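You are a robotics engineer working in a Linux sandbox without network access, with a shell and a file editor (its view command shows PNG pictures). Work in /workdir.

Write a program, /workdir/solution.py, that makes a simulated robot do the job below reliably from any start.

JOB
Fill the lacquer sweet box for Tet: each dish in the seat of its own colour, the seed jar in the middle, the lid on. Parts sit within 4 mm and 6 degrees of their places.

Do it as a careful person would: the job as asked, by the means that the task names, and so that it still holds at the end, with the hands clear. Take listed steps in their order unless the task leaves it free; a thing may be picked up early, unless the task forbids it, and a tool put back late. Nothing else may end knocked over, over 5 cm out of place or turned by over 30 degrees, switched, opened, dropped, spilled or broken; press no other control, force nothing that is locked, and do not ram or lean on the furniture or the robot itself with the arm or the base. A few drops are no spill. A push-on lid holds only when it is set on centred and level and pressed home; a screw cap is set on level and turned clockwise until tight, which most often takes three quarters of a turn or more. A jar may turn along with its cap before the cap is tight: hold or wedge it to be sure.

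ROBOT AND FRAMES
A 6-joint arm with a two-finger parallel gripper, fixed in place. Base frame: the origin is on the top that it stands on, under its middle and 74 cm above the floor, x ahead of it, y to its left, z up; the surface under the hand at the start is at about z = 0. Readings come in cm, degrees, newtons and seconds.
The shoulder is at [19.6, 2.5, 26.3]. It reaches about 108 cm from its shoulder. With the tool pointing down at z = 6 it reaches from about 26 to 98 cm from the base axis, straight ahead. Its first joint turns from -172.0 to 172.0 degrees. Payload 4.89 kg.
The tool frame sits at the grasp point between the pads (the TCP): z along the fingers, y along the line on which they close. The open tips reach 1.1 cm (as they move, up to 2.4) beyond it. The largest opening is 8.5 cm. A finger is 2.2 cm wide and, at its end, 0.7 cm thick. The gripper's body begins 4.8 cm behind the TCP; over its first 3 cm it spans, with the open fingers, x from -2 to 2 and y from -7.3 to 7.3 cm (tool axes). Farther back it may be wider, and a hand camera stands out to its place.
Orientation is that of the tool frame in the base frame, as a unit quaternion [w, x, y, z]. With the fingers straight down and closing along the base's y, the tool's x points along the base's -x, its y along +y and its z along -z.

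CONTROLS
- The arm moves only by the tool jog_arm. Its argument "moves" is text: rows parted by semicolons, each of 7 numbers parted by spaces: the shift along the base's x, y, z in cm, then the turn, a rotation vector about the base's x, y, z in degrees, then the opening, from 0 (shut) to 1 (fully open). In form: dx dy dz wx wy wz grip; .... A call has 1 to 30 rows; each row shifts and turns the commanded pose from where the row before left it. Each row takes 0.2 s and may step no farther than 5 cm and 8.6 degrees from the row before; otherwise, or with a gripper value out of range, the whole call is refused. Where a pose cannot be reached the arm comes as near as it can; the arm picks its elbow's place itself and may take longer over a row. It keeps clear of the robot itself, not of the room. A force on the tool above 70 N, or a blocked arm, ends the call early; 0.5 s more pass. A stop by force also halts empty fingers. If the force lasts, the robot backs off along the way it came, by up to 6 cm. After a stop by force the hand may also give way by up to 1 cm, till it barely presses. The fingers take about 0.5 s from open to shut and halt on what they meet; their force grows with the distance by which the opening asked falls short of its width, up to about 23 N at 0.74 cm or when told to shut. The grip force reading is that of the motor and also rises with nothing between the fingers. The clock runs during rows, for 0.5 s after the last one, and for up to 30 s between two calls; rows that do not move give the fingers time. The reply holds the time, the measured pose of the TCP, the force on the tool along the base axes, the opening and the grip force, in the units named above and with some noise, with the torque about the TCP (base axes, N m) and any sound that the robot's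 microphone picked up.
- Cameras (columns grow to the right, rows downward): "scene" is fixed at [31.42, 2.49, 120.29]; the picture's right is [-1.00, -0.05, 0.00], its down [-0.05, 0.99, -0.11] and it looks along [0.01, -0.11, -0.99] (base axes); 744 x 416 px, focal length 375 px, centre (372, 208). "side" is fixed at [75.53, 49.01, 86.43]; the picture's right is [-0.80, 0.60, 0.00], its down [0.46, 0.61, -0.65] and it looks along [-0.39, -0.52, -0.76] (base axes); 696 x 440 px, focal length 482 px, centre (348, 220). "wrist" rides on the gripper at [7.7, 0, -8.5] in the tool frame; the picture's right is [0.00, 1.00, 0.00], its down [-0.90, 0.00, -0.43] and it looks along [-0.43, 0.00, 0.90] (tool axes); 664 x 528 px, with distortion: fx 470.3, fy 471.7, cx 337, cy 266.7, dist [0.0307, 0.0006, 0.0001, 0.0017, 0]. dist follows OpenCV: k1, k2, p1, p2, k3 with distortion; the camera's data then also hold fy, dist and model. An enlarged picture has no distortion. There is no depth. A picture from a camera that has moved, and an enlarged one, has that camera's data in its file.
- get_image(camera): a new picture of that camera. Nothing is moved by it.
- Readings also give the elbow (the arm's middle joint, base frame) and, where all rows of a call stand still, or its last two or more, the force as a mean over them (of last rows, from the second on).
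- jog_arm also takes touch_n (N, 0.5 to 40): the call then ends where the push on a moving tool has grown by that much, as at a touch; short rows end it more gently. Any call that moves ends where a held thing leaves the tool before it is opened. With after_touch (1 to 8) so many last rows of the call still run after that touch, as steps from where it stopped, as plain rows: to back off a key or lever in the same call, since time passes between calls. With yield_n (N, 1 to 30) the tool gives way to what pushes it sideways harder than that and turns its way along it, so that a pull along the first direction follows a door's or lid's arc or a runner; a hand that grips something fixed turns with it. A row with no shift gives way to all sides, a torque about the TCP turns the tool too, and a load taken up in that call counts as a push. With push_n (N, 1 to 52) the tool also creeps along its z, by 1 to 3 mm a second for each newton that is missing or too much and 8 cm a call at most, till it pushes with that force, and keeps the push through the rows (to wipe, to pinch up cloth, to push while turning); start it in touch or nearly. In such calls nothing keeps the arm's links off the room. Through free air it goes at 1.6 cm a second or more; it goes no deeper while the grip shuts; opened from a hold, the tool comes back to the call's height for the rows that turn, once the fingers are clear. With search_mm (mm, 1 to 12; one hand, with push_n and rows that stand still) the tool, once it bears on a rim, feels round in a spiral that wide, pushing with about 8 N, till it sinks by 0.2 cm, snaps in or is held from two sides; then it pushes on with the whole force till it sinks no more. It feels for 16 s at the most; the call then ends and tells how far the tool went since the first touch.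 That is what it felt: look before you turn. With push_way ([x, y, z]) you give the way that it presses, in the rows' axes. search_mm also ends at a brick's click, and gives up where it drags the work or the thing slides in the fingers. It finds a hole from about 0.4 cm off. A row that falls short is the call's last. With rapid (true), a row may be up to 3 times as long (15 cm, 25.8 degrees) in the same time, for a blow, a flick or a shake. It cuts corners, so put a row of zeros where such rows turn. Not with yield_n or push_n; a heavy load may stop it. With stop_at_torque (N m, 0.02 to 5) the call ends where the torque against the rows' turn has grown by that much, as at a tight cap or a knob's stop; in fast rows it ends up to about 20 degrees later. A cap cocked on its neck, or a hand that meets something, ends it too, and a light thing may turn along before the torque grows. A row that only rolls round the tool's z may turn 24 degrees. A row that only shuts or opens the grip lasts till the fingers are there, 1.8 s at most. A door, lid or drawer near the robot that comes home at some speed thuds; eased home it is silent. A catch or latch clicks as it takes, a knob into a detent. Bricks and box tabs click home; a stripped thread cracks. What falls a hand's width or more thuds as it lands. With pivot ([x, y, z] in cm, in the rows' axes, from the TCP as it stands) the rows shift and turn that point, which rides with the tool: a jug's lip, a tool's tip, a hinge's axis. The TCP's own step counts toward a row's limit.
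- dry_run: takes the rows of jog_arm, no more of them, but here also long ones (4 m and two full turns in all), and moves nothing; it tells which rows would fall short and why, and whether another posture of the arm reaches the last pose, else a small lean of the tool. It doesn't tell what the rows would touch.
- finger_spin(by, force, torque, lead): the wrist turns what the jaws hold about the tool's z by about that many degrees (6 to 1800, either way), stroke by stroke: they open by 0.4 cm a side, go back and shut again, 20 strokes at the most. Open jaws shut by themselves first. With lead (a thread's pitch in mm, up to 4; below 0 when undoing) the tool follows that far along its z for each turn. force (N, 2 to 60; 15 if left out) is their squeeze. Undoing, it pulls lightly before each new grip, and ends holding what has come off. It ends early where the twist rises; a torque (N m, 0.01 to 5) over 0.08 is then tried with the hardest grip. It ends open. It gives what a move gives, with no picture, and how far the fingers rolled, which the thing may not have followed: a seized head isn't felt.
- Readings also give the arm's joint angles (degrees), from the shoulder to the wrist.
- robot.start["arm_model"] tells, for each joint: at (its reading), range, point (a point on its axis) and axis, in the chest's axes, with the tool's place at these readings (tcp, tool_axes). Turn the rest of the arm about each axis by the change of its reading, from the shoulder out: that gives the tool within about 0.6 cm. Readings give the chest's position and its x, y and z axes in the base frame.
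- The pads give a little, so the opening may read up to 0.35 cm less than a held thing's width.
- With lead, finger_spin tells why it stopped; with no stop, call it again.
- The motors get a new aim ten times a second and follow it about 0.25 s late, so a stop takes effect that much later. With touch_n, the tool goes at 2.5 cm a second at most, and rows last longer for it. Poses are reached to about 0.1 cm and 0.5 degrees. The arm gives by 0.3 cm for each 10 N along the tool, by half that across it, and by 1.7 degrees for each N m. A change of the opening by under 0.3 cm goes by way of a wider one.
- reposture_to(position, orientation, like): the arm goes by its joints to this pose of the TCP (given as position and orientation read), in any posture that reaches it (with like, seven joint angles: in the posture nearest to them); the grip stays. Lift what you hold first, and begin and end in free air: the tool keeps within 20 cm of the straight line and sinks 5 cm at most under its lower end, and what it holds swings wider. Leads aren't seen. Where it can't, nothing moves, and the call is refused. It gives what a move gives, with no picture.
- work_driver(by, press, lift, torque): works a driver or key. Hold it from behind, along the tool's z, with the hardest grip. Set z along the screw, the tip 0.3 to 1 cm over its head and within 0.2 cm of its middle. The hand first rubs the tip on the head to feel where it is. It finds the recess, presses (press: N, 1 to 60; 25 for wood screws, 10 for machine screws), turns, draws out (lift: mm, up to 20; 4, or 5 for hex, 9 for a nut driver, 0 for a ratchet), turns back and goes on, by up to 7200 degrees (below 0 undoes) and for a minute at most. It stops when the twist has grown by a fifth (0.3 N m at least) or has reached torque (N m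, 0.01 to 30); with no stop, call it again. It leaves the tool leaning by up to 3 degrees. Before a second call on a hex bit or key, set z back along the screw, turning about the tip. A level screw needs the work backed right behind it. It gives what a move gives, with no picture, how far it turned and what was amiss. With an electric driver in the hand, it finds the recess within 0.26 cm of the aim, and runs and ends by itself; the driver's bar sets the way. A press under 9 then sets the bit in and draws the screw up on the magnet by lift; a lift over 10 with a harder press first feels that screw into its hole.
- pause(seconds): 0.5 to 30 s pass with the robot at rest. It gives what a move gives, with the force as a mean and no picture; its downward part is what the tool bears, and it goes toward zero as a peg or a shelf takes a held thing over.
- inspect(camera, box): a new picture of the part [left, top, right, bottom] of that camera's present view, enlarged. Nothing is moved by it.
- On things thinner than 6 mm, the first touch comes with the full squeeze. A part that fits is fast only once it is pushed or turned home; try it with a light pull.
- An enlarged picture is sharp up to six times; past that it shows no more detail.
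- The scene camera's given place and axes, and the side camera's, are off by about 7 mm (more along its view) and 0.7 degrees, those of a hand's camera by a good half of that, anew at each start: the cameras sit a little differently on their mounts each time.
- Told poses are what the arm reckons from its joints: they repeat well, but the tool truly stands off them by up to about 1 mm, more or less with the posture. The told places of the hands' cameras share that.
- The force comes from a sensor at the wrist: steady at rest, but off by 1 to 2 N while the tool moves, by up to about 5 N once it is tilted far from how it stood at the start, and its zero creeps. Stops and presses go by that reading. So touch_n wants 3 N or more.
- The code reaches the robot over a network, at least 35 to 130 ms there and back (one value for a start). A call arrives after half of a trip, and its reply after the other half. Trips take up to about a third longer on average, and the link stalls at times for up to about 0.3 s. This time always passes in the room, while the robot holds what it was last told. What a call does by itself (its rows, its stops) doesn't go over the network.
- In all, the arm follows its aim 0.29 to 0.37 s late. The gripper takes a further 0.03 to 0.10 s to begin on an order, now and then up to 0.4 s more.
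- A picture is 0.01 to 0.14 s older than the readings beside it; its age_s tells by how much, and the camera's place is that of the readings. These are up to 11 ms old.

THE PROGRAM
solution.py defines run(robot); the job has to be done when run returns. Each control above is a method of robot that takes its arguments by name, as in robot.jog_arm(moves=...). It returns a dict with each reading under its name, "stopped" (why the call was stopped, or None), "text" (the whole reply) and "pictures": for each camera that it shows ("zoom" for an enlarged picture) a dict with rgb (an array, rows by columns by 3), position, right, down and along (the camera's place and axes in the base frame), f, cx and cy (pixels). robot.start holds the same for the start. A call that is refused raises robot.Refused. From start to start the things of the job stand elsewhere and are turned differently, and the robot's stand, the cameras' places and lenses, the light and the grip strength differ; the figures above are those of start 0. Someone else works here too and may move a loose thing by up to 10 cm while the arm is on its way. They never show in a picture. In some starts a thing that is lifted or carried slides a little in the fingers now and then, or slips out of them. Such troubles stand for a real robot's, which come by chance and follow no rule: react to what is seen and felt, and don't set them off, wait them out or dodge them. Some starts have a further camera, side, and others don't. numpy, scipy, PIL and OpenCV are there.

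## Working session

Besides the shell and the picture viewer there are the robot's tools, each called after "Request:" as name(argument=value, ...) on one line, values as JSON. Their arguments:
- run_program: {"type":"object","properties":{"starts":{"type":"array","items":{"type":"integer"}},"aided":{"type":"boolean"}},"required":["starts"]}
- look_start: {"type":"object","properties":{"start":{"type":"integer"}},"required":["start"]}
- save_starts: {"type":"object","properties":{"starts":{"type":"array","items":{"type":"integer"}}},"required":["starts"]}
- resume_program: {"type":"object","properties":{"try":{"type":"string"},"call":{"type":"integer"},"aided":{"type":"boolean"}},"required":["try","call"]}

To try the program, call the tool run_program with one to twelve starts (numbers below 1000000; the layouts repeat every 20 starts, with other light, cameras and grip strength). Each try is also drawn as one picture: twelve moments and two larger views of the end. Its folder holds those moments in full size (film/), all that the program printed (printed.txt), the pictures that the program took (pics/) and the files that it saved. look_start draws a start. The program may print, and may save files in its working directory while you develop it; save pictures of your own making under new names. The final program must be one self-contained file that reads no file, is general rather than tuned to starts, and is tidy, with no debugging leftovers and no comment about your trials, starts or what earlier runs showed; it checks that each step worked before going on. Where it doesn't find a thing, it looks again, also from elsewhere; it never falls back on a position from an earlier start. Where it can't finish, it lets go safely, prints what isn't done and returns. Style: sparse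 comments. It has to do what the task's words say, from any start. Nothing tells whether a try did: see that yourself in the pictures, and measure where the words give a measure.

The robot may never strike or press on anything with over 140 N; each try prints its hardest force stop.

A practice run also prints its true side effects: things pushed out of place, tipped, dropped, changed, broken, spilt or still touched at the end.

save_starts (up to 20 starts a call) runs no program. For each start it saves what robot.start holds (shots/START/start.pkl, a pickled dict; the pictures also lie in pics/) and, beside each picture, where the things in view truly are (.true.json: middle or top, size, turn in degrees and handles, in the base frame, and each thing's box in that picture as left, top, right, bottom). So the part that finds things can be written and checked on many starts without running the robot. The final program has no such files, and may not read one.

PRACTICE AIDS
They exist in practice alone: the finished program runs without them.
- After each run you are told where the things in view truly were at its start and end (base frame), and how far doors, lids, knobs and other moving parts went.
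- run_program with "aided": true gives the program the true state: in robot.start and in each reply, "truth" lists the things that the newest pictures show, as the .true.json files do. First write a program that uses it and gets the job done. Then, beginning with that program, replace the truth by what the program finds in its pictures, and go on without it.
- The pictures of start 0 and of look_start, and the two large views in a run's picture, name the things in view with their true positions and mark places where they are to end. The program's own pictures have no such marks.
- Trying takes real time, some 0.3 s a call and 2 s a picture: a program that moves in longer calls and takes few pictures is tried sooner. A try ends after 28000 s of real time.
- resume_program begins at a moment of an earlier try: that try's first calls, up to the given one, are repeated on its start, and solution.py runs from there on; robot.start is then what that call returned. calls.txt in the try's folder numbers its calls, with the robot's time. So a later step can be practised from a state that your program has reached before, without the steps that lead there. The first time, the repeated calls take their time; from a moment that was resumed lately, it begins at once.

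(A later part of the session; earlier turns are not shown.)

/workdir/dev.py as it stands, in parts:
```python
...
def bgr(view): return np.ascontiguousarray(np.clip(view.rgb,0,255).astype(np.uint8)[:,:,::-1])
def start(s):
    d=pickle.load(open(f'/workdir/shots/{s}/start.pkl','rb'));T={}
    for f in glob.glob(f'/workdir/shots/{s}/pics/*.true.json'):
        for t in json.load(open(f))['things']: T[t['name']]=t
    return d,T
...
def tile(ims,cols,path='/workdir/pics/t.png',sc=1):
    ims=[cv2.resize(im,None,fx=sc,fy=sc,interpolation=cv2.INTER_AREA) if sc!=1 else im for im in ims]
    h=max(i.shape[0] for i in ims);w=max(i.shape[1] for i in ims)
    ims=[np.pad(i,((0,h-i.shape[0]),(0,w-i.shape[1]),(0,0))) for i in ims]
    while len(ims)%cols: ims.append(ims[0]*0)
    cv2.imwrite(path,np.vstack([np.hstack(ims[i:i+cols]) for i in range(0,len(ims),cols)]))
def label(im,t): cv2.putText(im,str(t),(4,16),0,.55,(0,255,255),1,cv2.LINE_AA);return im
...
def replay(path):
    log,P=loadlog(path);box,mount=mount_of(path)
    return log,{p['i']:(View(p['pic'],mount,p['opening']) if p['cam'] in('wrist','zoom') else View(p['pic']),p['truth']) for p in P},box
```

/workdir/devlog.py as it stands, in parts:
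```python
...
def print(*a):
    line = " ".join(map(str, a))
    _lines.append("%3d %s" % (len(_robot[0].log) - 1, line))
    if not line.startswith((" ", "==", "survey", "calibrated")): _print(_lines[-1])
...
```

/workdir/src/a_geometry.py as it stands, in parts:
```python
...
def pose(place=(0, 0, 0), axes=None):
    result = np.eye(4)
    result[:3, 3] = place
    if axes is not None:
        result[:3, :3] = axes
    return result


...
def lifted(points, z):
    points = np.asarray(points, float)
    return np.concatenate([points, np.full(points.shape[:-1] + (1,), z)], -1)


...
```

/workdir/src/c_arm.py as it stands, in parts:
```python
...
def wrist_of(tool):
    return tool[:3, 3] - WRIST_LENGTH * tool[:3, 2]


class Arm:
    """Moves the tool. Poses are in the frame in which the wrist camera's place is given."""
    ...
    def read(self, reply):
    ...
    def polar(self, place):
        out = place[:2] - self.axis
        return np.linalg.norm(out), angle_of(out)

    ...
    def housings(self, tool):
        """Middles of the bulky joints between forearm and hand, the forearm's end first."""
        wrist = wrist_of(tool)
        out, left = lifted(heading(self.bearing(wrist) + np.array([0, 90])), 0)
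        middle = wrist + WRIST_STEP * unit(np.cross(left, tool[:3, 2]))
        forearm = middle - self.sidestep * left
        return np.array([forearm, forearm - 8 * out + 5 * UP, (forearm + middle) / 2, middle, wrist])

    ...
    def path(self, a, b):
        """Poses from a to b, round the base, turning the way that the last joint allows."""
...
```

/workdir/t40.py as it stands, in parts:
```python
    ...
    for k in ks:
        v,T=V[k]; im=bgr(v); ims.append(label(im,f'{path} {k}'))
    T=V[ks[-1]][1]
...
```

Request:
run_program(starts=[0,4,9,10], aided=true)

```text
start 0: the program ran to its end; ended at 845 s after 418 calls; force stops 0; side effects: none; picture: runs/020_start0/film.png
truly, at the start (base frame, cm): lacquer sweet box middle [33.0, -8.0, 1.6], turned 90.0 degrees; blue sweet dish middle [56.5, -59.2, 1.8], turned -116.0 degrees; red sweet dish middle [48.7, -44.9, 1.8], turned -127.0 degrees; white sweet dish middle [52.7, -23.8, 1.8], turned -98.0 degrees; green sweet dish middle [19.8, -32.0, 2.6], turned -14.0 degrees; pink sweet dish middle [17.5, -50.0, 2.6], turned -2.0 degrees; yellow sweet dish middle [32.0, -30.8, 2.6], turned 108.0 degrees; seed jar middle [51.8, 11.6, 2.8], turned 96.0 degrees; lacquer lid middle [31.6, 26.6, 5.4], turned 89.0 degrees; racket charging dock middle [7.0, -64.0, 30.1], turned -180.0 degrees; bamboo board middle [27.5, -40.8, 0.6], turned 85.0 degrees
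truly, at the end (base frame, cm): lacquer sweet box middle [33.0, -8.0, 1.6], turned 90.0 degrees; blue sweet dish middle [26.8, -8.1, 3.4], turned -90.0 degrees; red sweet dish middle [39.3, -8.0, 3.4], turned 90.0 degrees; white sweet dish middle [36.1, -13.5, 3.4], turned 31.0 degrees; green sweet dish middle [29.8, -2.6, 3.4], turned -150.0 degrees; pink sweet dish middle [29.9, -13.4, 3.4], turned -30.0 degrees; yellow sweet dish middle [36.0, -2.5, 3.4], turned 150.0 degrees; seed jar middle [32.9, -8.1, 4.4], turned -88.0 degrees; lacquer lid middle [32.9, -8.1, 6.2], turned 30.0 degrees; bamboo board middle [27.5, -40.8, 0.6], turned 85.0 degrees; bamboo board middle [30.4, 23.1, 0.6], turned 89.0 degrees
truly, parts that move: racket key slides from 0 (shut) to 2 (open) mm: -0 at the start, -0 to -0 on the way, -0 at the end
149 the green dish does not go into its place
302 DROP jar 0.81 [  6.45   1.93   6.46   0.35  -0.27 177.96]
303 the jar slipped from the fingers
387 DROP lid 0.78 [  7.26   6.9    8.48   0.25   0.02 173.47]
388 the lid slipped from the fingers
418 The box is filled and closed.
real 1095 s cpu 49 s

start 4: the program ran to its end; ended at 981 s after 517 calls; force stops 0; side effects: none; picture: runs/020_start4/film.png
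truly, at the start (base frame, cm): lacquer sweet box middle [33.0, -8.0, 1.6], turned 90.0 degrees; blue sweet dish middle [50.4, -32.3, 1.8], turned -5.0 degrees; red sweet dish middle [49.3, -42.5, 1.8], turned 102.0 degrees; white sweet dish middle [21.7, -30.0, 2.6], turned -6.0 degrees; green sweet dish middle [23.2, -51.3, 2.6], turned 122.0 degrees; pink sweet dish middle [34.0, -39.4, 2.6], turned -171.0 degrees; yellow sweet dish middle [31.2, -29.1, 2.6], turned -92.0 degrees; seed jar middle [18.5, 19.5, 3.6], turned 138.0 degrees; lacquer lid middle [39.3, 27.6, 5.4], turned -10.0 degrees; bamboo board middle [27.3, 25.0, 0.6], turned 78.0 degrees
truly, at the end (base frame, cm): lacquer sweet box middle [33.0, -8.0, 1.6], turned 90.0 degrees; blue sweet dish middle [26.8, -8.0, 3.4], turned -90.0 degrees; red sweet dish middle [39.2, -7.9, 3.4], turned 90.0 degrees; white sweet dish middle [36.2, -13.5, 3.4], turned 30.0 degrees; green sweet dish middle [29.9, -2.5, 3.4], turned -150.0 degrees; pink sweet dish middle [29.9, -13.5, 3.4], turned -29.0 degrees; yellow sweet dish middle [36.2, -2.5, 3.4], turned 150.0 degrees; seed jar middle [23.9, 12.9, 3.5], turned -145.0 degrees; lacquer lid middle [39.3, 27.6, 5.4], turned -10.0 degrees; bamboo board middle [30.3, -39.6, 0.6], turned 88.0 degrees; bamboo board middle [27.3, 25.0, 0.6], turned 78.0 degrees
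truly, parts that move: racket key slides from 0 (shut) to 2 (open) mm: -0 at the start, -0 to -0 on the way, -0 at the end
 87 the blue dish slipped from the fingers
211 the yellow dish slipped from the fingers
269 the yellow dish does not go into its place
372 DROP jar 0.80 [   0.56    7.09   11.2     0.06    0.47 -113.78]
373 the jar slipped from the fingers
419 the jar slipped from the fingers
517 Not in place: jar, lid
real 1296 s cpu 95 s

start 9: the program ran to its end; ended at 508 s after 278 calls; force stops 0; side effects: none; picture: runs/020_start9/film.png
truly, at the start (base frame, cm): lacquer sweet box middle [28.3, 17.3, 1.6], turned 134.0 degrees; blue sweet dish middle [60.2, -4.9, 2.6], turned 152.0 degrees; red sweet dish middle [63.8, 5.6, 1.8], turned 129.0 degrees; white sweet dish middle [55.6, 19.3, 1.8], turned -104.0 degrees; green sweet dish middle [79.6, -2.6, 1.8], turned -17.0 degrees; pink sweet dish middle [52.5, -17.8, 2.6], turned 54.0 degrees; yellow sweet dish middle [39.4, -9.4, 2.6], turned -79.0 degrees; seed jar middle [38.9, 44.3, 2.8], turned 7.0 degrees; lacquer lid middle [3.7, 41.9, 5.4], turned 135.0 degrees; bamboo board middle [5.3, 38.5, 0.6], turned 135.0 degrees
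truly, at the end (base frame, cm): lacquer sweet box middle [28.3, 17.3, 1.6], turned 134.0 degrees; blue sweet dish middle [23.7, 12.8, 3.4], turned -46.0 degrees; red sweet dish middle [32.7, 21.7, 3.4], turned 134.0 degrees; white sweet dish middle [34.3, 15.6, 3.4], turned 75.0 degrees; green sweet dish middle [22.2, 19.0, 3.4], turned -106.0 degrees; pink sweet dish middle [29.9, 11.1, 3.4], turned 14.0 degrees; yellow sweet dish middle [26.7, 23.4, 3.4], turned -166.0 degrees; seed jar middle [28.1, 17.2, 4.7], turned -159.0 degrees; lacquer lid middle [3.7, 41.9, 5.4], turned 135.0 degrees; bamboo board middle [49.0, -6.1, 0.6], turned 138.0 degrees; bamboo board middle [5.3, 38.5, 0.6], turned 135.0 degrees
truly, parts that move: racket key slides from 0 (shut) to 2 (open) mm: -0 at the start, -0 to -0 on the way, -0 at the end
203 DROP jar 0.91 [  3.22   0.39   6.4   -0.24   0.01 147.75]
204 the jar slipped from the fingers
278 Not in place: jar, lid
real 646 s cpu 65 s

start 10: the program ran to its end; ended at 604 s after 305 calls; force stops 0; side effects: none; picture: runs/020_start10/film.png
truly, at the start (base frame, cm): lacquer sweet box middle [33.0, -3.0, 1.6], turned 90.0 degrees; blue sweet dish middle [50.9, -30.6, 1.8], turned -14.0 degrees; red sweet dish middle [28.9, -41.1, 2.6], turned -35.0 degrees; white sweet dish middle [37.2, -29.5, 2.6], turned 77.0 degrees; green sweet dish middle [46.4, -46.3, 1.8], turned -131.0 degrees; pink sweet dish middle [16.8, -41.7, 2.6], turned 99.0 degrees; yellow sweet dish middle [22.2, -27.2, 2.6], turned 132.0 degrees; seed jar middle [49.2, 3.2, 2.8], turned 172.0 degrees; lacquer lid middle [34.1, 32.0, 5.4], turned 8.0 degrees; bamboo board middle [27.1, -35.7, 0.6], turned 81.0 degrees
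truly, at the end (base frame, cm): lacquer sweet box middle [33.0, -3.0, 1.6], turned 90.0 degrees; blue sweet dish middle [26.7, -3.0, 3.4], turned -90.0 degrees; red sweet dish middle [39.4, -3.0, 3.4], turned 90.0 degrees; white sweet dish middle [36.2, -8.4, 3.4], turned 30.0 degrees; green sweet dish middle [30.0, 2.4, 3.4], turned -150.0 degrees; pink sweet dish middle [29.9, -8.5, 3.4], turned -30.0 degrees; yellow sweet dish middle [36.1, 2.4, 3.4], turned 150.0 degrees; seed jar middle [33.1, -3.0, 4.4], turned 20.0 degrees; lacquer lid middle [33.0, -3.0, 6.2], turned 30.0 degrees; bamboo board middle [31.0, 28.5, 0.6], turned 90.0 degrees; bamboo board middle [27.1, -35.7, 0.6], turned 81.0 degrees
truly, parts that move: racket key slides from 0 (shut) to 2 (open) mm: -0 at the start, -0 to -0 on the way, -0 at the end
230 DROP jar 0.96 [  1.07   0.13   6.48   0.41   0.1  127.28]
231 the jar slipped from the fingers
274 DROP lid 0.73 [  8.17   9.06   8.45   0.32  -0.31 178.26]
275 the lid slipped from the fingers
305 The box is filled and closed.
real 719 s cpu 42 s
```

```bash
cd /workdir && awk '$1>=62 && $1<=175' runs/020_start0/trace.txt | cut -c1-190 | head -90
```

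```text
 62       measure blue dish 0.90 1.00 [-0.21  0.57 -0.6  -0.   -0.   -0.32]
 62       levels [0.06 0.86] ['0.83']
 62       near ('blue', array([ 0.13, -0.08, -0.03,  0.18]))
 64       still 0.81 1.00
 67       closed 0.66 [-0.02 -0.   -0.   -0.    0.   -0.09] -0.010652877347892666
 71       down [ 0.04 -0.03  0.77 -0.1  -0.02  0.21] [-0.3 -0.1  0.5]
 76 == blue dish [-15.9 -16.4 -14.    0.  -14.4 -12.4] ('blue', array([ 0.24, -0.1 , -0.18,  0.37]))
 77    move True (90, 32) cost 24 6.6 clear 33.1
 80       measure blue dish 0.90 1.00 [ 0.17  0.03  0.26 -0.    0.    0.02]
 80       levels [-0.11  0.69] ['0.93']
 80       near ('blue', array([ 0.07, -0.05, -0.03,  0.32]))
 82       still 0.88 1.00
 85       closed 0.86 [-0.04 -0.03  0.   -0.   -0.    0.18] -0.0006694654050332328
 88       held 0.88 1.04 [-0.01 -0.02  0.    0.   -0.    0.  ] 5.31
 88       box 0.45 0.34 [0.07 0.03 0.06]
 91       held 0.93 1.08 [-0.   -0.02  0.02  0.   -0.   -0.  ] 5.31
 91       box 0.46 0.31 [-0.   -0.01 -0.07]
 93       down [-0.07  0.02  0.02 -0.17  0.18  0.25] [ 0.2 -1.7  2.8]
 96       box 0.44 0.44 [-0.02  0.04 -0.06]
 98 == green dish [-13.9 -13.7   0.  -15.4 -16.8 -14. ] ('gree', array([-0.14, -0.3 , -0.26,  1.19]))
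 99    move True (-90, 10) cost 27 6.6 clear 22.9
102       measure green dish 0.77 1.00 [-0.25  0.12  0.14  0.   -0.   -0.34]
102       levels [-0.71  0.09] ['0.70']
102       near ('gree', array([ 0.06, -0.09, -0.03,  0.94]))
104       still 0.65 1.00
107       closed 0.64 [ 0.02  0.08 -0.    0.    0.    0.26] 0.009223062407027893
111       held 0.58 0.62 [ 0.01  0.04 -0.01  0.54 -0.03  0.15] 5.27
111       box 0.45 0.24 [0.01 0.   0.14]
114       held 0.65 0.73 [ 0.01  0.05  0.02  0.73 -0.08  0.21] 5.27
114       box 0.35 0.13 [ 0.    0.04 -0.24]
116       down [0.   0.04 0.14 0.21 0.16 0.21] [ 0.2  0.5 -1.2]
118       held 0.53 0.49 [ 0.05  0.04  0.03  0.86 -0.02  0.16] 5.27
118       box 0.36 0.13 [ 0.    0.   -0.07]
120       down [ 0.03 -0.03  2.    0.28 -0.08 -0.1 ] [ 0.   0.6 -1. ]
122       held 0.47 0.63 [ 0.   -0.02 -0.01 -0.06 -0.04  0.04] 5.27
122       box 0.41 0.13 [ 0.01 -0.    0.04]
124       down [ 0.02  0.03  1.54 -0.24  0.18 -0.11] [ 0.3  0.7 -1.2]
126       held 0.67 0.82 [-0.04  0.02 -0.02 -0.   -0.    0.  ] 5.27
126       box 0.41 0.12 [ 0.01 -0.   -0.03]
128       down [-0.05 -0.03  2.09 -0.24  0.18 -0.09] [ 0.4  0.7 -1.4]
130       held 0.46 0.71 [ 0.    0.   -0.    0.06 -0.19  0.08] 5.27
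130       box 0.37 0.12 [-0.   -0.02 -0.04]
132       down [ 0.01  0.01  1.28 -0.13  0.11  0.4 ] [ 0.3  0.4 -1.1]
134       held 0.74 0.89 [-0.03  0.02 -0.03 -0.   -0.    0.  ] 5.27
134       box 0.38 0.13 [ 0.    0.01 -0.02]
136       down [-0.05 -0.09  2.11 -0.16  0.04 -0.06] [ 0.2  0.4 -1.8]
138       held 0.65 0.47 [-0.04  0.01 -0.03 -0.2   0.04  0.07] 5.27
138       box 0.42 0.16 [-0.01  0.    0.1 ]
140       down [ 0.05  0.02  0.4   0.19 -0.07 -0.1 ] [-0.4 -0.6 -0.9]
142       held 0.66 0.82 [ 0.07 -0.03  0.01  0.    0.   -0.  ] 5.27
142       box 0.38 0.14 [0.   0.01 0.19]
144       down [-0.01 -0.07  1.65  0.08 -0.04 -0.27] [ 0.2  0.4 -1.4]
146       held 0.66 0.82 [-0.01 -0.   -0.01  0.    0.    0.  ] 5.27
146       box 0.39 0.11 [-0.01 -0.   -0.17]
148       down [ 0.02  0.01  0.99 -0.25  0.02  0.23] [ 0.3  0.3 -1.6]
149 the green dish does not go into its place
154       down [ 0.   -0.04  0.81  0.26 -0.22  0.13] [ 0.   0.6 -0.1]
159       box 0.62 0.83 [-0.07 -0.06 -0.  ]
161 == green dish [-18.5 -18.3   0.  -20.6 -22.4 -18.7] ('gree', array([-0.18, -0.29, -0.24,  1.23]))
162    move True (90, -10) cost 31 6.6 clear 22.9
165       measure green dish 0.92 1.00 [-0.3   0.31  0.11 -0.   -0.   -0.29]
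165       levels [-0.7  0.1] ['0.66']
165       near ('gree', array([ 0.11, -0.05, -0.03,  1.1 ]))
167       still 0.90 1.00
170       closed 0.89 [-0.07 -0.07 -0.   -0.    0.   -0.  ] 0.04158738615974391
173       held 0.82 0.58 [-0.03 -0.21  0.08 -0.34 -0.22 -0.05] 5.31
173       box 0.57 0.39 [ 0.09 -0.03  0.06]
```

```bash
cd /workdir && awk '$1>=195 && $1<=300' runs/020_start4/trace.txt | cut -c1-190 | grep -v -E "levels|measure"| head -90
```

```text
197       box 0.43 0.26 [-0.  -0.  -0.2]
199 == yellow dish [-15.7   0.  -12.3 -20.6 -20.6 -19. ] ('yell', array([ 0.16, -0.2 , -0.09, -0.05]))
200    move True (-90, 0) cost 9 6.6 clear 29.6
204       near ('yell', array([ 0.19,  0.05, -0.03, -0.33]))
206       still 0.92 1.00
209       closed 0.62 [ 0.03 -0.01 -0.    0.    0.   -0.07] -0.03906822926048266
211 the yellow dish slipped from the fingers
213       box 0.47 0.56 [ 0.03 -0.04 -0.25]
219       hunt 23 ('0.90', array([ 36.64, -24.73,   1.22,   2.98,  -9.54, 155.45]))
219 == yellow dish [-15.7   0.  -12.3 -20.6 -20.6 -19. ] ('yell', array([ 0.16,  0.05,  0.1 , -0.28]))
220    move True (-90, 10) cost 12 6.6 clear 32.1
223       near ('yell', array([0.07, 0.07, 0.2 , 0.  ]))
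225       still 0.71 1.00
228       closed 0.61 [-0.01 -0.05  0.    0.    0.    0.16] 0.04095299170080514
231       held 0.41 0.66 [ 0.02  0.03 -0.18  0.15 -0.57 -0.71] 5.33
231       box 0.53 0.18 [-0.01  0.07  0.05]
234       held 0.50 0.71 [ 0.02  0.01 -0.2  -0.07 -0.45 -0.68] 5.33
234       box 0.46 0.11 [ 0.05  0.03 -0.39]
236       down [ 0.03  0.05  0.43  0.    0.19 -0.03] [-0.4  0.1  1.1]
238       held 0.49 0.74 [ 0.02  0.   -0.22 -0.16 -0.4  -0.67] 5.33
238       box 0.44 0.10 [ 0.02 -0.02 -0.11]
240       down [-0.02  0.01  0.77  0.12 -0.21 -0.46] [-0.1  0.  -1. ]
242       held 0.52 0.71 [ 0.02  0.01 -0.21 -0.06 -0.47 -0.71] 5.33
242       box 0.46 0.11 [ 0.01  0.02 -0.06]
244       down [-0.01  0.01  0.87 -0.14  0.27  0.11] [-0.5  0.3 -1. ]
246       held 0.55 0.74 [ 0.02  0.01 -0.2   0.03 -0.55 -0.61] 5.33
246       box 0.48 0.10 [ 0.02 -0.01 -0.07]
248       down [-0.07  0.01  1.4   0.12 -0.25  0.12] [-0.2 -0.3 -0.9]
250       held 0.52 0.57 [ 0.06  0.04 -0.2  -0.01 -0.47 -0.73] 5.28
250       box 0.39 0.10 [-0.02 -0.   -0.04]
252       down [ 0.02 -0.01  0.81  0.12 -0.25  0.14] [-0.2  0.6 -1.1]
254       held 0.50 0.79 [ 0.02  0.03 -0.19  0.15 -0.56 -0.68] 5.28
254       box 0.46 0.10 [ 0.01 -0.02  0.12]
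256       down [-0.03 -0.03  0.99 -0.14  0.31 -0.38] [-0.1 -0.3 -0.7]
258       held 0.53 0.67 [ 0.02  0.01 -0.21 -0.08 -0.36 -0.63] 5.28
258       box 0.53 0.13 [-0.02  0.02  0.11]
260       down [-0.    0.04  1.    0.03  0.07  0.1 ] [-0.4 -0.2 -0.8]
262       held 0.58 0.75 [ 0.02  0.01 -0.2  -0.07 -0.46 -0.66] 5.28
262       box 0.46 0.10 [-0.05 -0.02  0.3 ]
264       down [-0.1  -0.01  1.55  0.22  0.22  0.11] [ 0.  -0.8 -0.2]
266       held 0.57 0.76 [ 0.06  0.04 -0.2   0.08 -0.57 -0.7 ] 5.28
266       box 0.38 0.10 [ 0.03  0.01 -0.29]
268       down [ 0.12  0.02  0.89  0.25  0.16 -0.3 ] [-0.4  0.1 -0.4]
269 the yellow dish does not go into its place
273       down [ 0.04  0.15  1.27  0.05 -0.34  0.09] [0.1 0.5 0.7]
278       box 0.52 0.59 [-0.04 -0.02  0.12]
280 == yellow dish [-21.1   0.  -16.5 -27.6 -27.6 -25.5] ('yell', array([ 0.09, -0.2 , -0.12,  0.57]))
281    move True (-90, 18) cost 21 6.6 clear 35.2
285       near ('yell', array([ 0.12, -0.03,  0.06, -0.  ]))
287       still 0.72 1.00
290       closed 0.69 [ 0.02 -0.09  0.    0.    0.   -0.1 ] -0.011063176215492056
293       held 0.74 0.89 [ 0.01 -0.04  0.01  0.    0.    0.  ] 5.33
293       box 0.54 0.15 [ 0.04  0.03 -0.14]
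296       held 0.69 0.84 [ 0.03 -0.02 -0.01  0.    0.   -0.  ] 5.33
296       box 0.53 0.12 [ 0.01 -0.    0.07]
298       down [ 0.03  0.02  0.12  0.42 -0.24 -0.12] [-0.3  0.3  0.7]
```

```bash
cd /workdir && cat > t43.py <<'E'
import pickle,sys,numpy as np
log=pickle.load(open(f'runs/{sys.argv[1]}/log.pkl','rb'))
for i in range(int(sys.argv[2]),int(sys.argv[3])+1):
    n,kw,r=log[i]
    if n!='jog_arm': continue
    rows=np.array([x.split() for x in kw['moves'].split(';')],float)
    ex=[l for l in r['text'].split('\n') if l.split(':')[0] not in ("time","position","orientation","force","torque","opening","gripper_force","joint angles","elbow","chest position","chest axes","mean force","joints allow a turn about the tool's z of")]
    print(i,len(rows),rows[:,:3].sum(0).round(2),kw.get('touch_n'),r['time'],r['position'],r['force'],r['opening'],'|',r['stopped'],'|',[e for e in ex if str(r['stopped']) not in e])
E
python3 t43.py 020_start0 108 134; python3 t43.py 020_start4 232 250
```

```text
108 8 [0.   0.   5.73] None 197.9 [19.6, -31.94, 10.66] [-0.1, 0.0, -1.9] 5.27 | None | []
109 22 [11.74 14.11  0.  ] None 203.1 [31.38, -17.88, 10.59] [-0.4, -0.6, -0.6] 5.27 | None | []
110 21 [-1.31 15.4   0.  ] None 208.0 [30.0, -2.49, 10.6] [0.2, 0.3, -1.5] 5.27 | None | []
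112 2 [0.03 0.05 0.07] None 209.6 [29.98, -2.49, 10.69] [0.2, 0.4, -1.6] 5.27 | None | []
113 11 [ 0.   0.  -2.8] 4 212.6 [30.03, -2.5, 7.93] [-0.4, 0.4, -1.0] 5.27 | None | []
115 2 [ 0.01  0.08 -0.03] None 214.2 [30.01, -2.4, 7.88] [0.3, 0.4, -0.9] 5.27 | None | []
116 19 [ 0.    0.   -2.83] 4 218.8 [30.01, -2.42, 5.91] [0.2, 0.5, -1.2] 5.27 | None | []
117 7 [0.   0.   1.99] None 220.9 [30.09, -2.39, 7.9] [0.1, 0.4, -1.3] 5.27 | None | []
119 3 [-0.16 -0.16 -0.04] None 222.7 [29.95, -2.51, 7.85] [0.2, 0.5, -1.4] 5.27 | None | []
120 19 [ 0.    0.   -2.83] 4 227.3 [29.96, -2.5, 7.73] [0.0, 0.6, -1.0] 5.27 | None | []
121 2 [0.   0.   0.13] None 228.5 [29.93, -2.5, 7.88] [0.1, 0.5, -1.1] 5.27 | None | []
123 2 [ 0.26  0.11 -0.05] None 230.1 [30.18, -2.4, 7.87] [0.0, 0.4, -1.3] 5.27 | None | []
124 19 [ 0.    0.   -2.83] 4 234.7 [30.13, -2.39, 7.24] [0.3, 0.7, -1.2] 5.27 | None | []
125 3 [0.   0.   0.59] None 236.0 [30.24, -2.39, 7.79] [0.1, 0.5, -1.6] 5.27 | None | []
127 2 [-0.26  0.03  0.08] None 237.4 [30.01, -2.39, 7.83] [0.3, 0.5, -1.6] 5.27 | None | []
128 19 [ 0.    0.   -2.83] 4 242.0 [30.01, -2.39, 7.83] [0.4, 0.7, -1.4] 5.27 | None | []
129 2 [0.   0.   0.04] None 243.1 [30.01, -2.39, 7.83] [0.3, 0.6, -1.6] 5.27 | None | []
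131 2 [ 0.11 -0.19  0.02] None 244.7 [30.11, -2.59, 7.86] [-0.1, 0.5, -1.4] 5.27 | None | []
132 19 [ 0.    0.   -2.83] 4 249.3 [30.09, -2.58, 7.0] [0.3, 0.4, -1.1] 5.27 | None | []
133 3 [0.   0.   0.85] None 250.7 [30.06, -2.58, 7.88] [0.0, 0.4, -1.8] 5.27 | None | []
232 2 [-0.03  0.09 -0.63] None 444.1 [36.32, -2.67, 10.78] [0.0, 0.1, -0.1] 5.33 | None | []
233 11 [ 0.   0.  -2.8] 4 447.0 [36.33, -2.67, 7.94] [-0.2, 0.3, -0.7] 5.33 | None | []
235 2 [ 0.1  -0.05  0.01] None 448.6 [36.41, -2.66, 8.01] [0.1, 0.4, -0.2] 5.33 | None | []
236 19 [ 0.    0.   -2.83] 4 451.8 [36.41, -2.66, 6.25] [-0.4, 0.1, 1.1] 5.33 | stopped in row 13: the force on the tool changed by as much as was asked; the commanded pose now lies on the row's line, as far along as the tool got | []
237 5 [0.  0.  1.7] None 453.6 [36.43, -2.7, 7.97] [0.0, 0.2, -1.4] 5.33 | None | []
239 2 [-0.11  0.05 -0.04] None 455.1 [36.29, -2.67, 7.91] [-0.2, 0.4, -0.8] 5.33 | None | []
240 19 [ 0.    0.   -2.83] 4 458.0 [36.3, -2.68, 6.57] [-0.1, 0.0, -1.0] 5.33 | stopped in row 12: the force on the tool changed by as much as was asked; the commanded pose now lies on the row's line, as far along as the tool got | []
241 5 [0.   0.   1.36] None 459.7 [36.29, -2.69, 7.93] [0.0, 0.6, -0.8] 5.33 | None | []
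243 2 [ 0.29 -0.1   0.01] None 461.4 [36.59, -2.71, 7.9] [-0.4, 0.0, -0.5] 5.33 | None | []
244 19 [ 0.    0.   -2.83] 4 464.1 [36.57, -2.77, 6.68] [-0.5, 0.3, -1.0] 5.33 | stopped in row 11: the force on the tool changed by as much as was asked; the commanded pose now lies on the row's line, as far along as the tool got | []
245 5 [0.   0.   1.26] None 465.9 [36.61, -2.72, 7.91] [0.5, 0.4, -0.6] 5.33 | None | []
247 2 [-0.07  0.14  0.01] None 467.4 [36.53, -2.63, 7.95] [-0.1, 0.3, -0.8] 5.33 | None | []
248 19 [ 0.    0.   -2.83] 4 469.7 [36.49, -2.65, 7.19] [-0.2, -0.3, -0.9] 5.33 | stopped in row 8: the force on the tool changed by as much as was asked; the commanded pose now lies on the row's line, as far along as the tool got | []
249 3 [0.   0.   0.73] None 471.0 [36.52, -2.56, 7.92] [-0.3, 0.2, -1.2] 5.28 | None | []
```

```bash
cd /workdir && python3 - <<'E'
import pickle
log=pickle.load(open('runs/020_start0/log.pkl','rb'))
for i in (99,113,116,120,128):
    n,kw,r=log[i]; print(i,n,kw['moves'][-200:]); print(r['text']); print()
E
grep -n -E "^ *(116|120|128)\b" runs/020_start0/calls.txt | cut -c1-200
```

```text
99 dry_run .4993 5.5914 0.1720 0.0000 -0.0000 37.1916 1.0000;-1.4101 4.8744 0.1720 0.0000 0.0000 37.1916 1.0000;0.0000 0.0000 -6.0000 -0.0000 0.0000 0.0000 1.0000;0.0000 0.0000 6.0000 0.0000 0.0000 0.0000 1.0000
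every row is in reach

113 jog_arm ;0.0000 0.0000 -0.3111 0.0000 0.0000 0.0000 0.0000;0.0000 0.0000 -0.3111 0.0000 0.0000 0.0000 0.0000;0.0000 0.0000 -0.2074 0.0000 0.0000 0.0000 0.0000;0.0000 0.0000 -0.1037 0.0000 0.0000 0.0000 0.0000
time: 212.6
position: [30.03, -2.5, 7.93]
orientation: [-0.084, -0.261, 0.961, -0.026]
force: [-0.4, 0.4, -1.0]
torque: [-0.06, -0.07, 0.02]
opening: 5.27
gripper_force: 22.3
joint angles: [-29.5, -1.2, 0.0, 158.6, 152.6, 98.9, -59.5]
elbow: [5.6, 0.98, 68.81]
joints allow a turn about the tool's z of: [230.0, -110.0]
chest position: [0.03, 0.01, 26.3]
chest axes: [[1.0, 0.0, 0.0], [0.0, 1.0, 0.0], [0.0, 0.0, 1.0]]

116 jog_arm ;0.0000 0.0000 -0.1664 0.0000 0.0000 0.0000 0.0000;0.0000 0.0000 -0.1664 0.0000 0.0000 0.0000 0.0000;0.0000 0.0000 -0.1109 0.0000 0.0000 0.0000 0.0000;0.0000 0.0000 -0.0555 0.0000 0.0000 0.0000 0.0000
time: 218.8
position: [30.01, -2.42, 5.91]
orientation: [-0.084, -0.261, 0.961, -0.026]
force: [0.2, 0.5, -1.2]
torque: [-0.08, 0.02, 0.03]
opening: 5.27
gripper_force: 22.4
joint angles: [-29.4, 6.1, 0.0, 159.7, 161.0, 98.9, -59.3]
elbow: [10.29, -1.59, 68.61]
joints allow a turn about the tool's z of: [0.0, -110.0]
chest position: [0.03, 0.01, 26.3]
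chest axes: [[1.0, 0.0, 0.0], [0.0, 1.0, 0.0], [0.0, 0.0, 1.0]]

120 jog_arm ;0.0000 0.0000 -0.1664 0.0000 0.0000 0.0000 0.0000;0.0000 0.0000 -0.1664 0.0000 0.0000 0.0000 0.0000;0.0000 0.0000 -0.1109 0.0000 0.0000 0.0000 0.0000;0.0000 0.0000 -0.0555 0.0000 0.0000 0.0000 0.0000
time: 227.3
position: [29.96, -2.5, 7.73]
orientation: [-0.078, -0.257, 0.963, -0.022]
force: [0.0, 0.6, -1.0]
torque: [-0.08, -0.02, 0.02]
opening: 5.27
gripper_force: 23.1
joint angles: [-30.5, -1.0, 0.0, 159.2, 153.7, 98.1, -60.0]
elbow: [5.7, 1.01, 68.8]
joints allow a turn about the tool's z of: [0.0, -110.0]
chest position: [0.03, 0.01, 26.3]
chest axes: [[1.0, 0.0, 0.0], [0.0, 1.0, 0.0], [0.0, 0.0, 1.0]]

128 jog_arm ;0.0000 0.0000 -0.1664 0.0000 0.0000 0.0000 0.0000;0.0000 0.0000 -0.1664 0.0000 0.0000 0.0000 0.0000;0.0000 0.0000 -0.1109 0.0000 0.0000 0.0000 0.0000;0.0000 0.0000 -0.0555 0.0000 0.0000 0.0000 0.0000
time: 242.0
position: [30.01, -2.39, 7.83]
orientation: [-0.073, -0.257, 0.963, -0.023]
force: [0.4, 0.7, -1.4]
torque: [-0.1, 0.03, 0.02]
opening: 5.27
gripper_force: 22.7
joint angles: [-30.4, -1.5, 0.0, 159.4, 153.8, 97.8, -60.0]
elbow: [5.4, 1.21, 68.79]
joints allow a turn about the tool's z of: [0.0, -110.0]
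chest position: [0.03, 0.01, 26.3]
chest axes: [[1.0, 0.0, 0.0], [0.0, 1.0, 0.0], [0.0, 0.0, 1.0]]

116:116 218.8 s jog_arm
120:120 227.3 s jog_arm
128:128 242.0 s jog_arm
```

```bash
cd /workdir && cat > t44.py <<'E'
from dev import *
import os
class R: pass
rows=[]
for p in sorted(glob.glob('runs/0[12]*')):
    if int(p[5:8])<13 or not os.path.exists(p+'/log.pkl'): continue
    log=pickle.load(open(p+'/log.pkl','rb'))
    r=R(); r.start=log[0][2]; arm=Arm(r)
    if not rows: print(r.start['arm_model'])
    top=[];prev=arm.pose
    for i,(n,kw,rep) in enumerate(log):
        if n!='jog_arm': continue
        arm.read(rep); j=rep['joint angles']
        d=np.linalg.norm(arm.housings(arm.pose)[0]-lifted(arm.axis,26.3))
        rows.append((d,j[3],arm.polar(wrist_of(arm.pose))[0],j[1],j[4]))
        mv=np.array([x.split() for x in kw['moves'].split(';')],float)[:,:3].sum(0)
        miss=np.linalg.norm(prev[:3,3]+mv-arm.pose[:3,3]); prev=arm.pose
        if (miss>0.55 and not rep['stopped']): top.append((i,round(miss,1),j[3]))
    print(p[5:],max(x[1] for x in rows[-sum(n=='jog_arm' for n,_,_ in log):]),top[:6])
rows=np.array(rows); np.save('/tmp/rows.npy',rows)
for lo in (145,148,150,152,154,155,156,157,158,159):
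    m=(rows[:,1]>=lo)&(rows[:,1]<lo+1)
    if m.any(): print(lo,m.sum(),rows[m,0].min().round(2),rows[m,0].max().round(2),'radius',rows[m,2].min().round(1),rows[m,2].max().round(1))
E
python3 t44.py
```

```text
{'at': [-79.32, 13.86, 0.0, 103.56, 117.44, 90.04, -79.34], 'range': [[-170.0, 170.0], [-95.0, 112.0], [0.0, 0.0], [2.0, 164.0], [-66.0, 273.0], [-170.0, 170.0], [-175.0, 175.0]], 'point': [[6.0, 0.0, 0.0], [19.56, 2.56, 0.0], [19.56, 2.56, 0.0], [8.58, -9.88, 41.27], [15.02, -44.07, 23.21], [27.5, -41.72, 23.21], [29.35, -51.55, 13.22]], 'axis': [[0.0, 0.0, 1.0], [0.9827, 0.1853, 0.0], [0.0, 0.0, 0.0], [0.9827, 0.1853, 0.0], [-0.9827, -0.1853, 0.0], [-0.1853, 0.9827, -0.0003], [-0.0007, -0.0004, -1.0]], 'slides': [False, False, False, False, False, False, False], 'tcp': [29.34, -51.55, -0.99], 'tool_axes': [[-1.0, -0.0003, 0.0007], [-0.0003, 1.0, -0.0004], [-0.0007, -0.0004, -1.0]]}
013_start0 159.7 []
013_start10 158.7 []
013_start14 138.2 []
013_start4 155.6 []
013_start5 158.1 []
013_start9 155.2 [(240, np.float64(2.4), 139.9)]
014_start1 157.7 []
014_start11 156.5 []
014_start14 154.7 []
014_start6 159.0 []
014_start7 156.3 []
014_start8 155.5 []
015_start12 159.3 []
015_start13 155.8 []
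015_start15 155.9 []
015_start16 156.5 []
015_start17 156.2 []
015_start18 156.1 [(176, np.float64(0.8), 91.4), (177, np.float64(0.8), 90.8), (201, np.float64(0.7), 91.5), (202, np.float64(0.8), 90.6)]
015_start19 157.0 []
016_start14 138.3 []
016_start18 143.2 []
016_start5 141.6 []
016_start9 137.7 [(75, np.float64(1.4), 128.7), (79, np.float64(3.1), 124.9), (81, np.float64(5.2), 127.0)]
017_start17 156.2 []
017_start18 156.0 []
017_start2 159.5 []
017_start3 149.3 []
017_start6 158.5 []
018_start18 156.2 []
018_start38 156.4 []
019_start13 155.9 []
019_start15 156.6 []
019_start8 156.9 []
020_start0 159.8 [(116, np.float64(0.9), 159.7), (120, np.float64(2.7), 159.2), (124, np.float64(2.2), 159.5), (128, np.float64(2.8), 159.4), (132, np.float64(2.0), 159.7), (136, np.float64(2.8), 159.6)]
020_start10 158.8 []
020_start4 157.6 []
020_start9 154.3 [(50, np.float64(4.2), 124.1)]
145 142 24.15 24.79 radius 30.8 37.1
148 197 22.09 22.82 radius 29.6 35.2
150 204 20.7 21.47 radius 29.3 34.0
152 182 19.3 20.1 radius 28.3 32.7
154 108 17.99 18.71 radius 27.9 31.3
155 124 17.34 18.06 radius 28.0 30.8
156 59 16.62 17.32 radius 27.5 30.1
157 18 16.02 16.7 radius 27.3 29.5
158 31 15.28 15.95 radius 27.4 29.0
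159 36 14.68 15.29 radius 27.0 28.5
```

```bash
cd /workdir && awk '$1>=365' runs/020_start4/trace.txt | cut -c1-170 | grep -v -E "levels|box 0|filled"| head -40; echo; awk '$1>=200' runs/020_start9/trace.txt | cut -c1-170 | grep -v -E "levels|box 0|filled"| head -30; cat > t45.py <<'E'
from dev import *
ims=[]
for path,lo,hi in (('020_start4',374,392),('020_start9',205,216)):
    log,V,box=replay(path)
    ks=[k for k in V if lo<=k<=hi][:3]
    for k in ks:
        v,T=V[k]; im=bgr(v); ims.append(label(im,f'{path} {k}'))
    last=None
    for k in V:
        t=V[k][1].get('seed jar'); s=t and (t['centre'],t['tilt'])
        if k>lo-8 and s!=last: print(path,k,s)
        last=s
tile(ims,3,sc=0.6)
E
python3 t45.py
```

```text
365       measure jar 0.63 1.00 [ 0.02  0.24  0.17 -0.    0.   -0.  ]
365       near ('seed', array([ 0.19,  0.15, -0.03,  0.  ]))
367       still 0.62 1.00
370       closed 0.55 [-0.04 -0.03 -0.   -0.   -0.    0.  ] 0.04303852455409203
372 DROP jar 0.80 [   0.56    7.09   11.2     0.06    0.47 -113.78]
373 the jar slipped from the fingers
388       hunt 38 ('0.53', array([33.38, -1.39,  5.17, -0.  , -0.  ,  0.  ]))
388 == jar [0. 0. 0. 0. 0. 0.] ('seed', array([ 0.18,  0.01, -0.03, -0.  ]))
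390    move False (90, 32) cost 17 6.8 clear 43.6
393       near ('seed', array([ 0.18,  0.02, -0.03,  0.  ]))
395       still 0.65 1.00
398       closed 0.55 [-0.03 -0.01 -0.   -0.   -0.    0.  ] -0.031759900673028765
402       down [ 0.06 -0.08  1.46 -0.03 -0.01 -0.08] [ 1.  -0.6  2.5]
409 == jar [0. 0. 0. 0. 0. 0.] ('seed', array([-0.07,  0.08, -0.27,  0.  ]))
410    move True (90, 25) cost 18 6.8 clear 54.9
413       measure jar 0.63 1.00 [ 0.01  0.22  0.22 -0.    0.   -0.  ]
413       near ('seed', array([ 0.14,  0.06, -0.03,  0.  ]))
415       still 0.61 1.00
418       closed 0.59 [-0.03  0.02 -0.   -0.   -0.    0.  ] -0.04298587746313995
419    [419] t=811.2 [19.12, 19.62, 17.44] [0.5, -0.1, 0.9] 0.0 stopped in row 11: the held thing left the tool; the commanded pose is now the measured one
419 the jar slipped from the fingers
436       hunt 12 ('0.39', array([33.  , -8.28,  1.7 ,  8.58, 11.99,  0.06]))
436 == jar [0. 0. 0. 0. 0. 0.] ('seed', array([-5.25,  6.82, -0.3 ,  0.  ]))
461 survey [('lid', [39.4, 27.7, 0.7]), ('dish', [26.9, -8.0, 1.6]), ('dish', [36.3, -13.4, 1.6]), ('dish', [36.3, -2.6, 1.6]), ('dish', [39.4, -8.0, 1.6]), ('dish', [30.
488 survey [('lid', [39.4, 27.7, 0.7]), ('dish', [26.9, -8.0, 1.6]), ('dish', [36.3, -13.4, 1.6]), ('dish', [36.3, -2.6, 1.6]), ('dish', [39.4, -8.0, 1.6]), ('dish', [30.
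516 survey [('lid', [39.4, 27.7, 0.7]), ('dish', [26.9, -8.0, 1.6]), ('dish', [36.3, -13.4, 1.6]), ('dish', [36.3, -2.6, 1.6]), ('dish', [39.4, -8.0, 1.6]), ('dish', [30.
517 Not in place: jar, lid

201       closed 0.48 [-0.02  0.   -0.   -0.   -0.    0.  ] -0.07750582416466312
203 DROP jar 0.91 [  3.22   0.39   6.4   -0.24   0.01 147.75]
204 the jar slipped from the fingers
214       hunt 38 ('0.23', array([24.25, 14.19,  2.61, -0.  ,  0.  , -0.01]))
214 == jar [0. 0. 0. 0. 0. 0.] ('seed', array([ 2.33,  2.52, -1.5 ,  0.  ]))
235 survey [('lid', [3.7, 41.7, 0.7]), ('dish', [34.5, 15.5, 1.6]), ('dish', [26.8, 23.2, 1.6]), ('dish', [32.9, 21.6, 1.6]), ('dish', [24.0, 12.8, 1.6]), ('dish', [30.0,
256 survey [('lid', [3.7, 41.7, 0.7]), ('dish', [34.5, 15.5, 1.6]), ('dish', [26.8, 23.2, 1.6]), ('dish', [32.9, 21.6, 1.6]), ('dish', [24.0, 12.8, 1.6]), ('dish', [30.0,
277 survey [('lid', [3.7, 41.7, 0.7]), ('dish', [34.5, 15.5, 1.6]), ('dish', [26.8, 23.2, 1.6]), ('dish', [32.9, 21.6, 1.6]), ('dish', [24.0, 12.8, 1.6]), ('dish', [30.0,
278 Not in place: jar, lid
020_start4 375 ([33.2, -1.4, 8.0], 0)
020_start4 407 ([18.5, 19.6, 3.6], 0)
020_start4 421 ([23.9, 12.9, 3.5], 89)
020_start9 201 ([38.8, 44.3, 2.8], 0)
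020_start9 206 ([28.1, 17.2, 4.7], 79)
```

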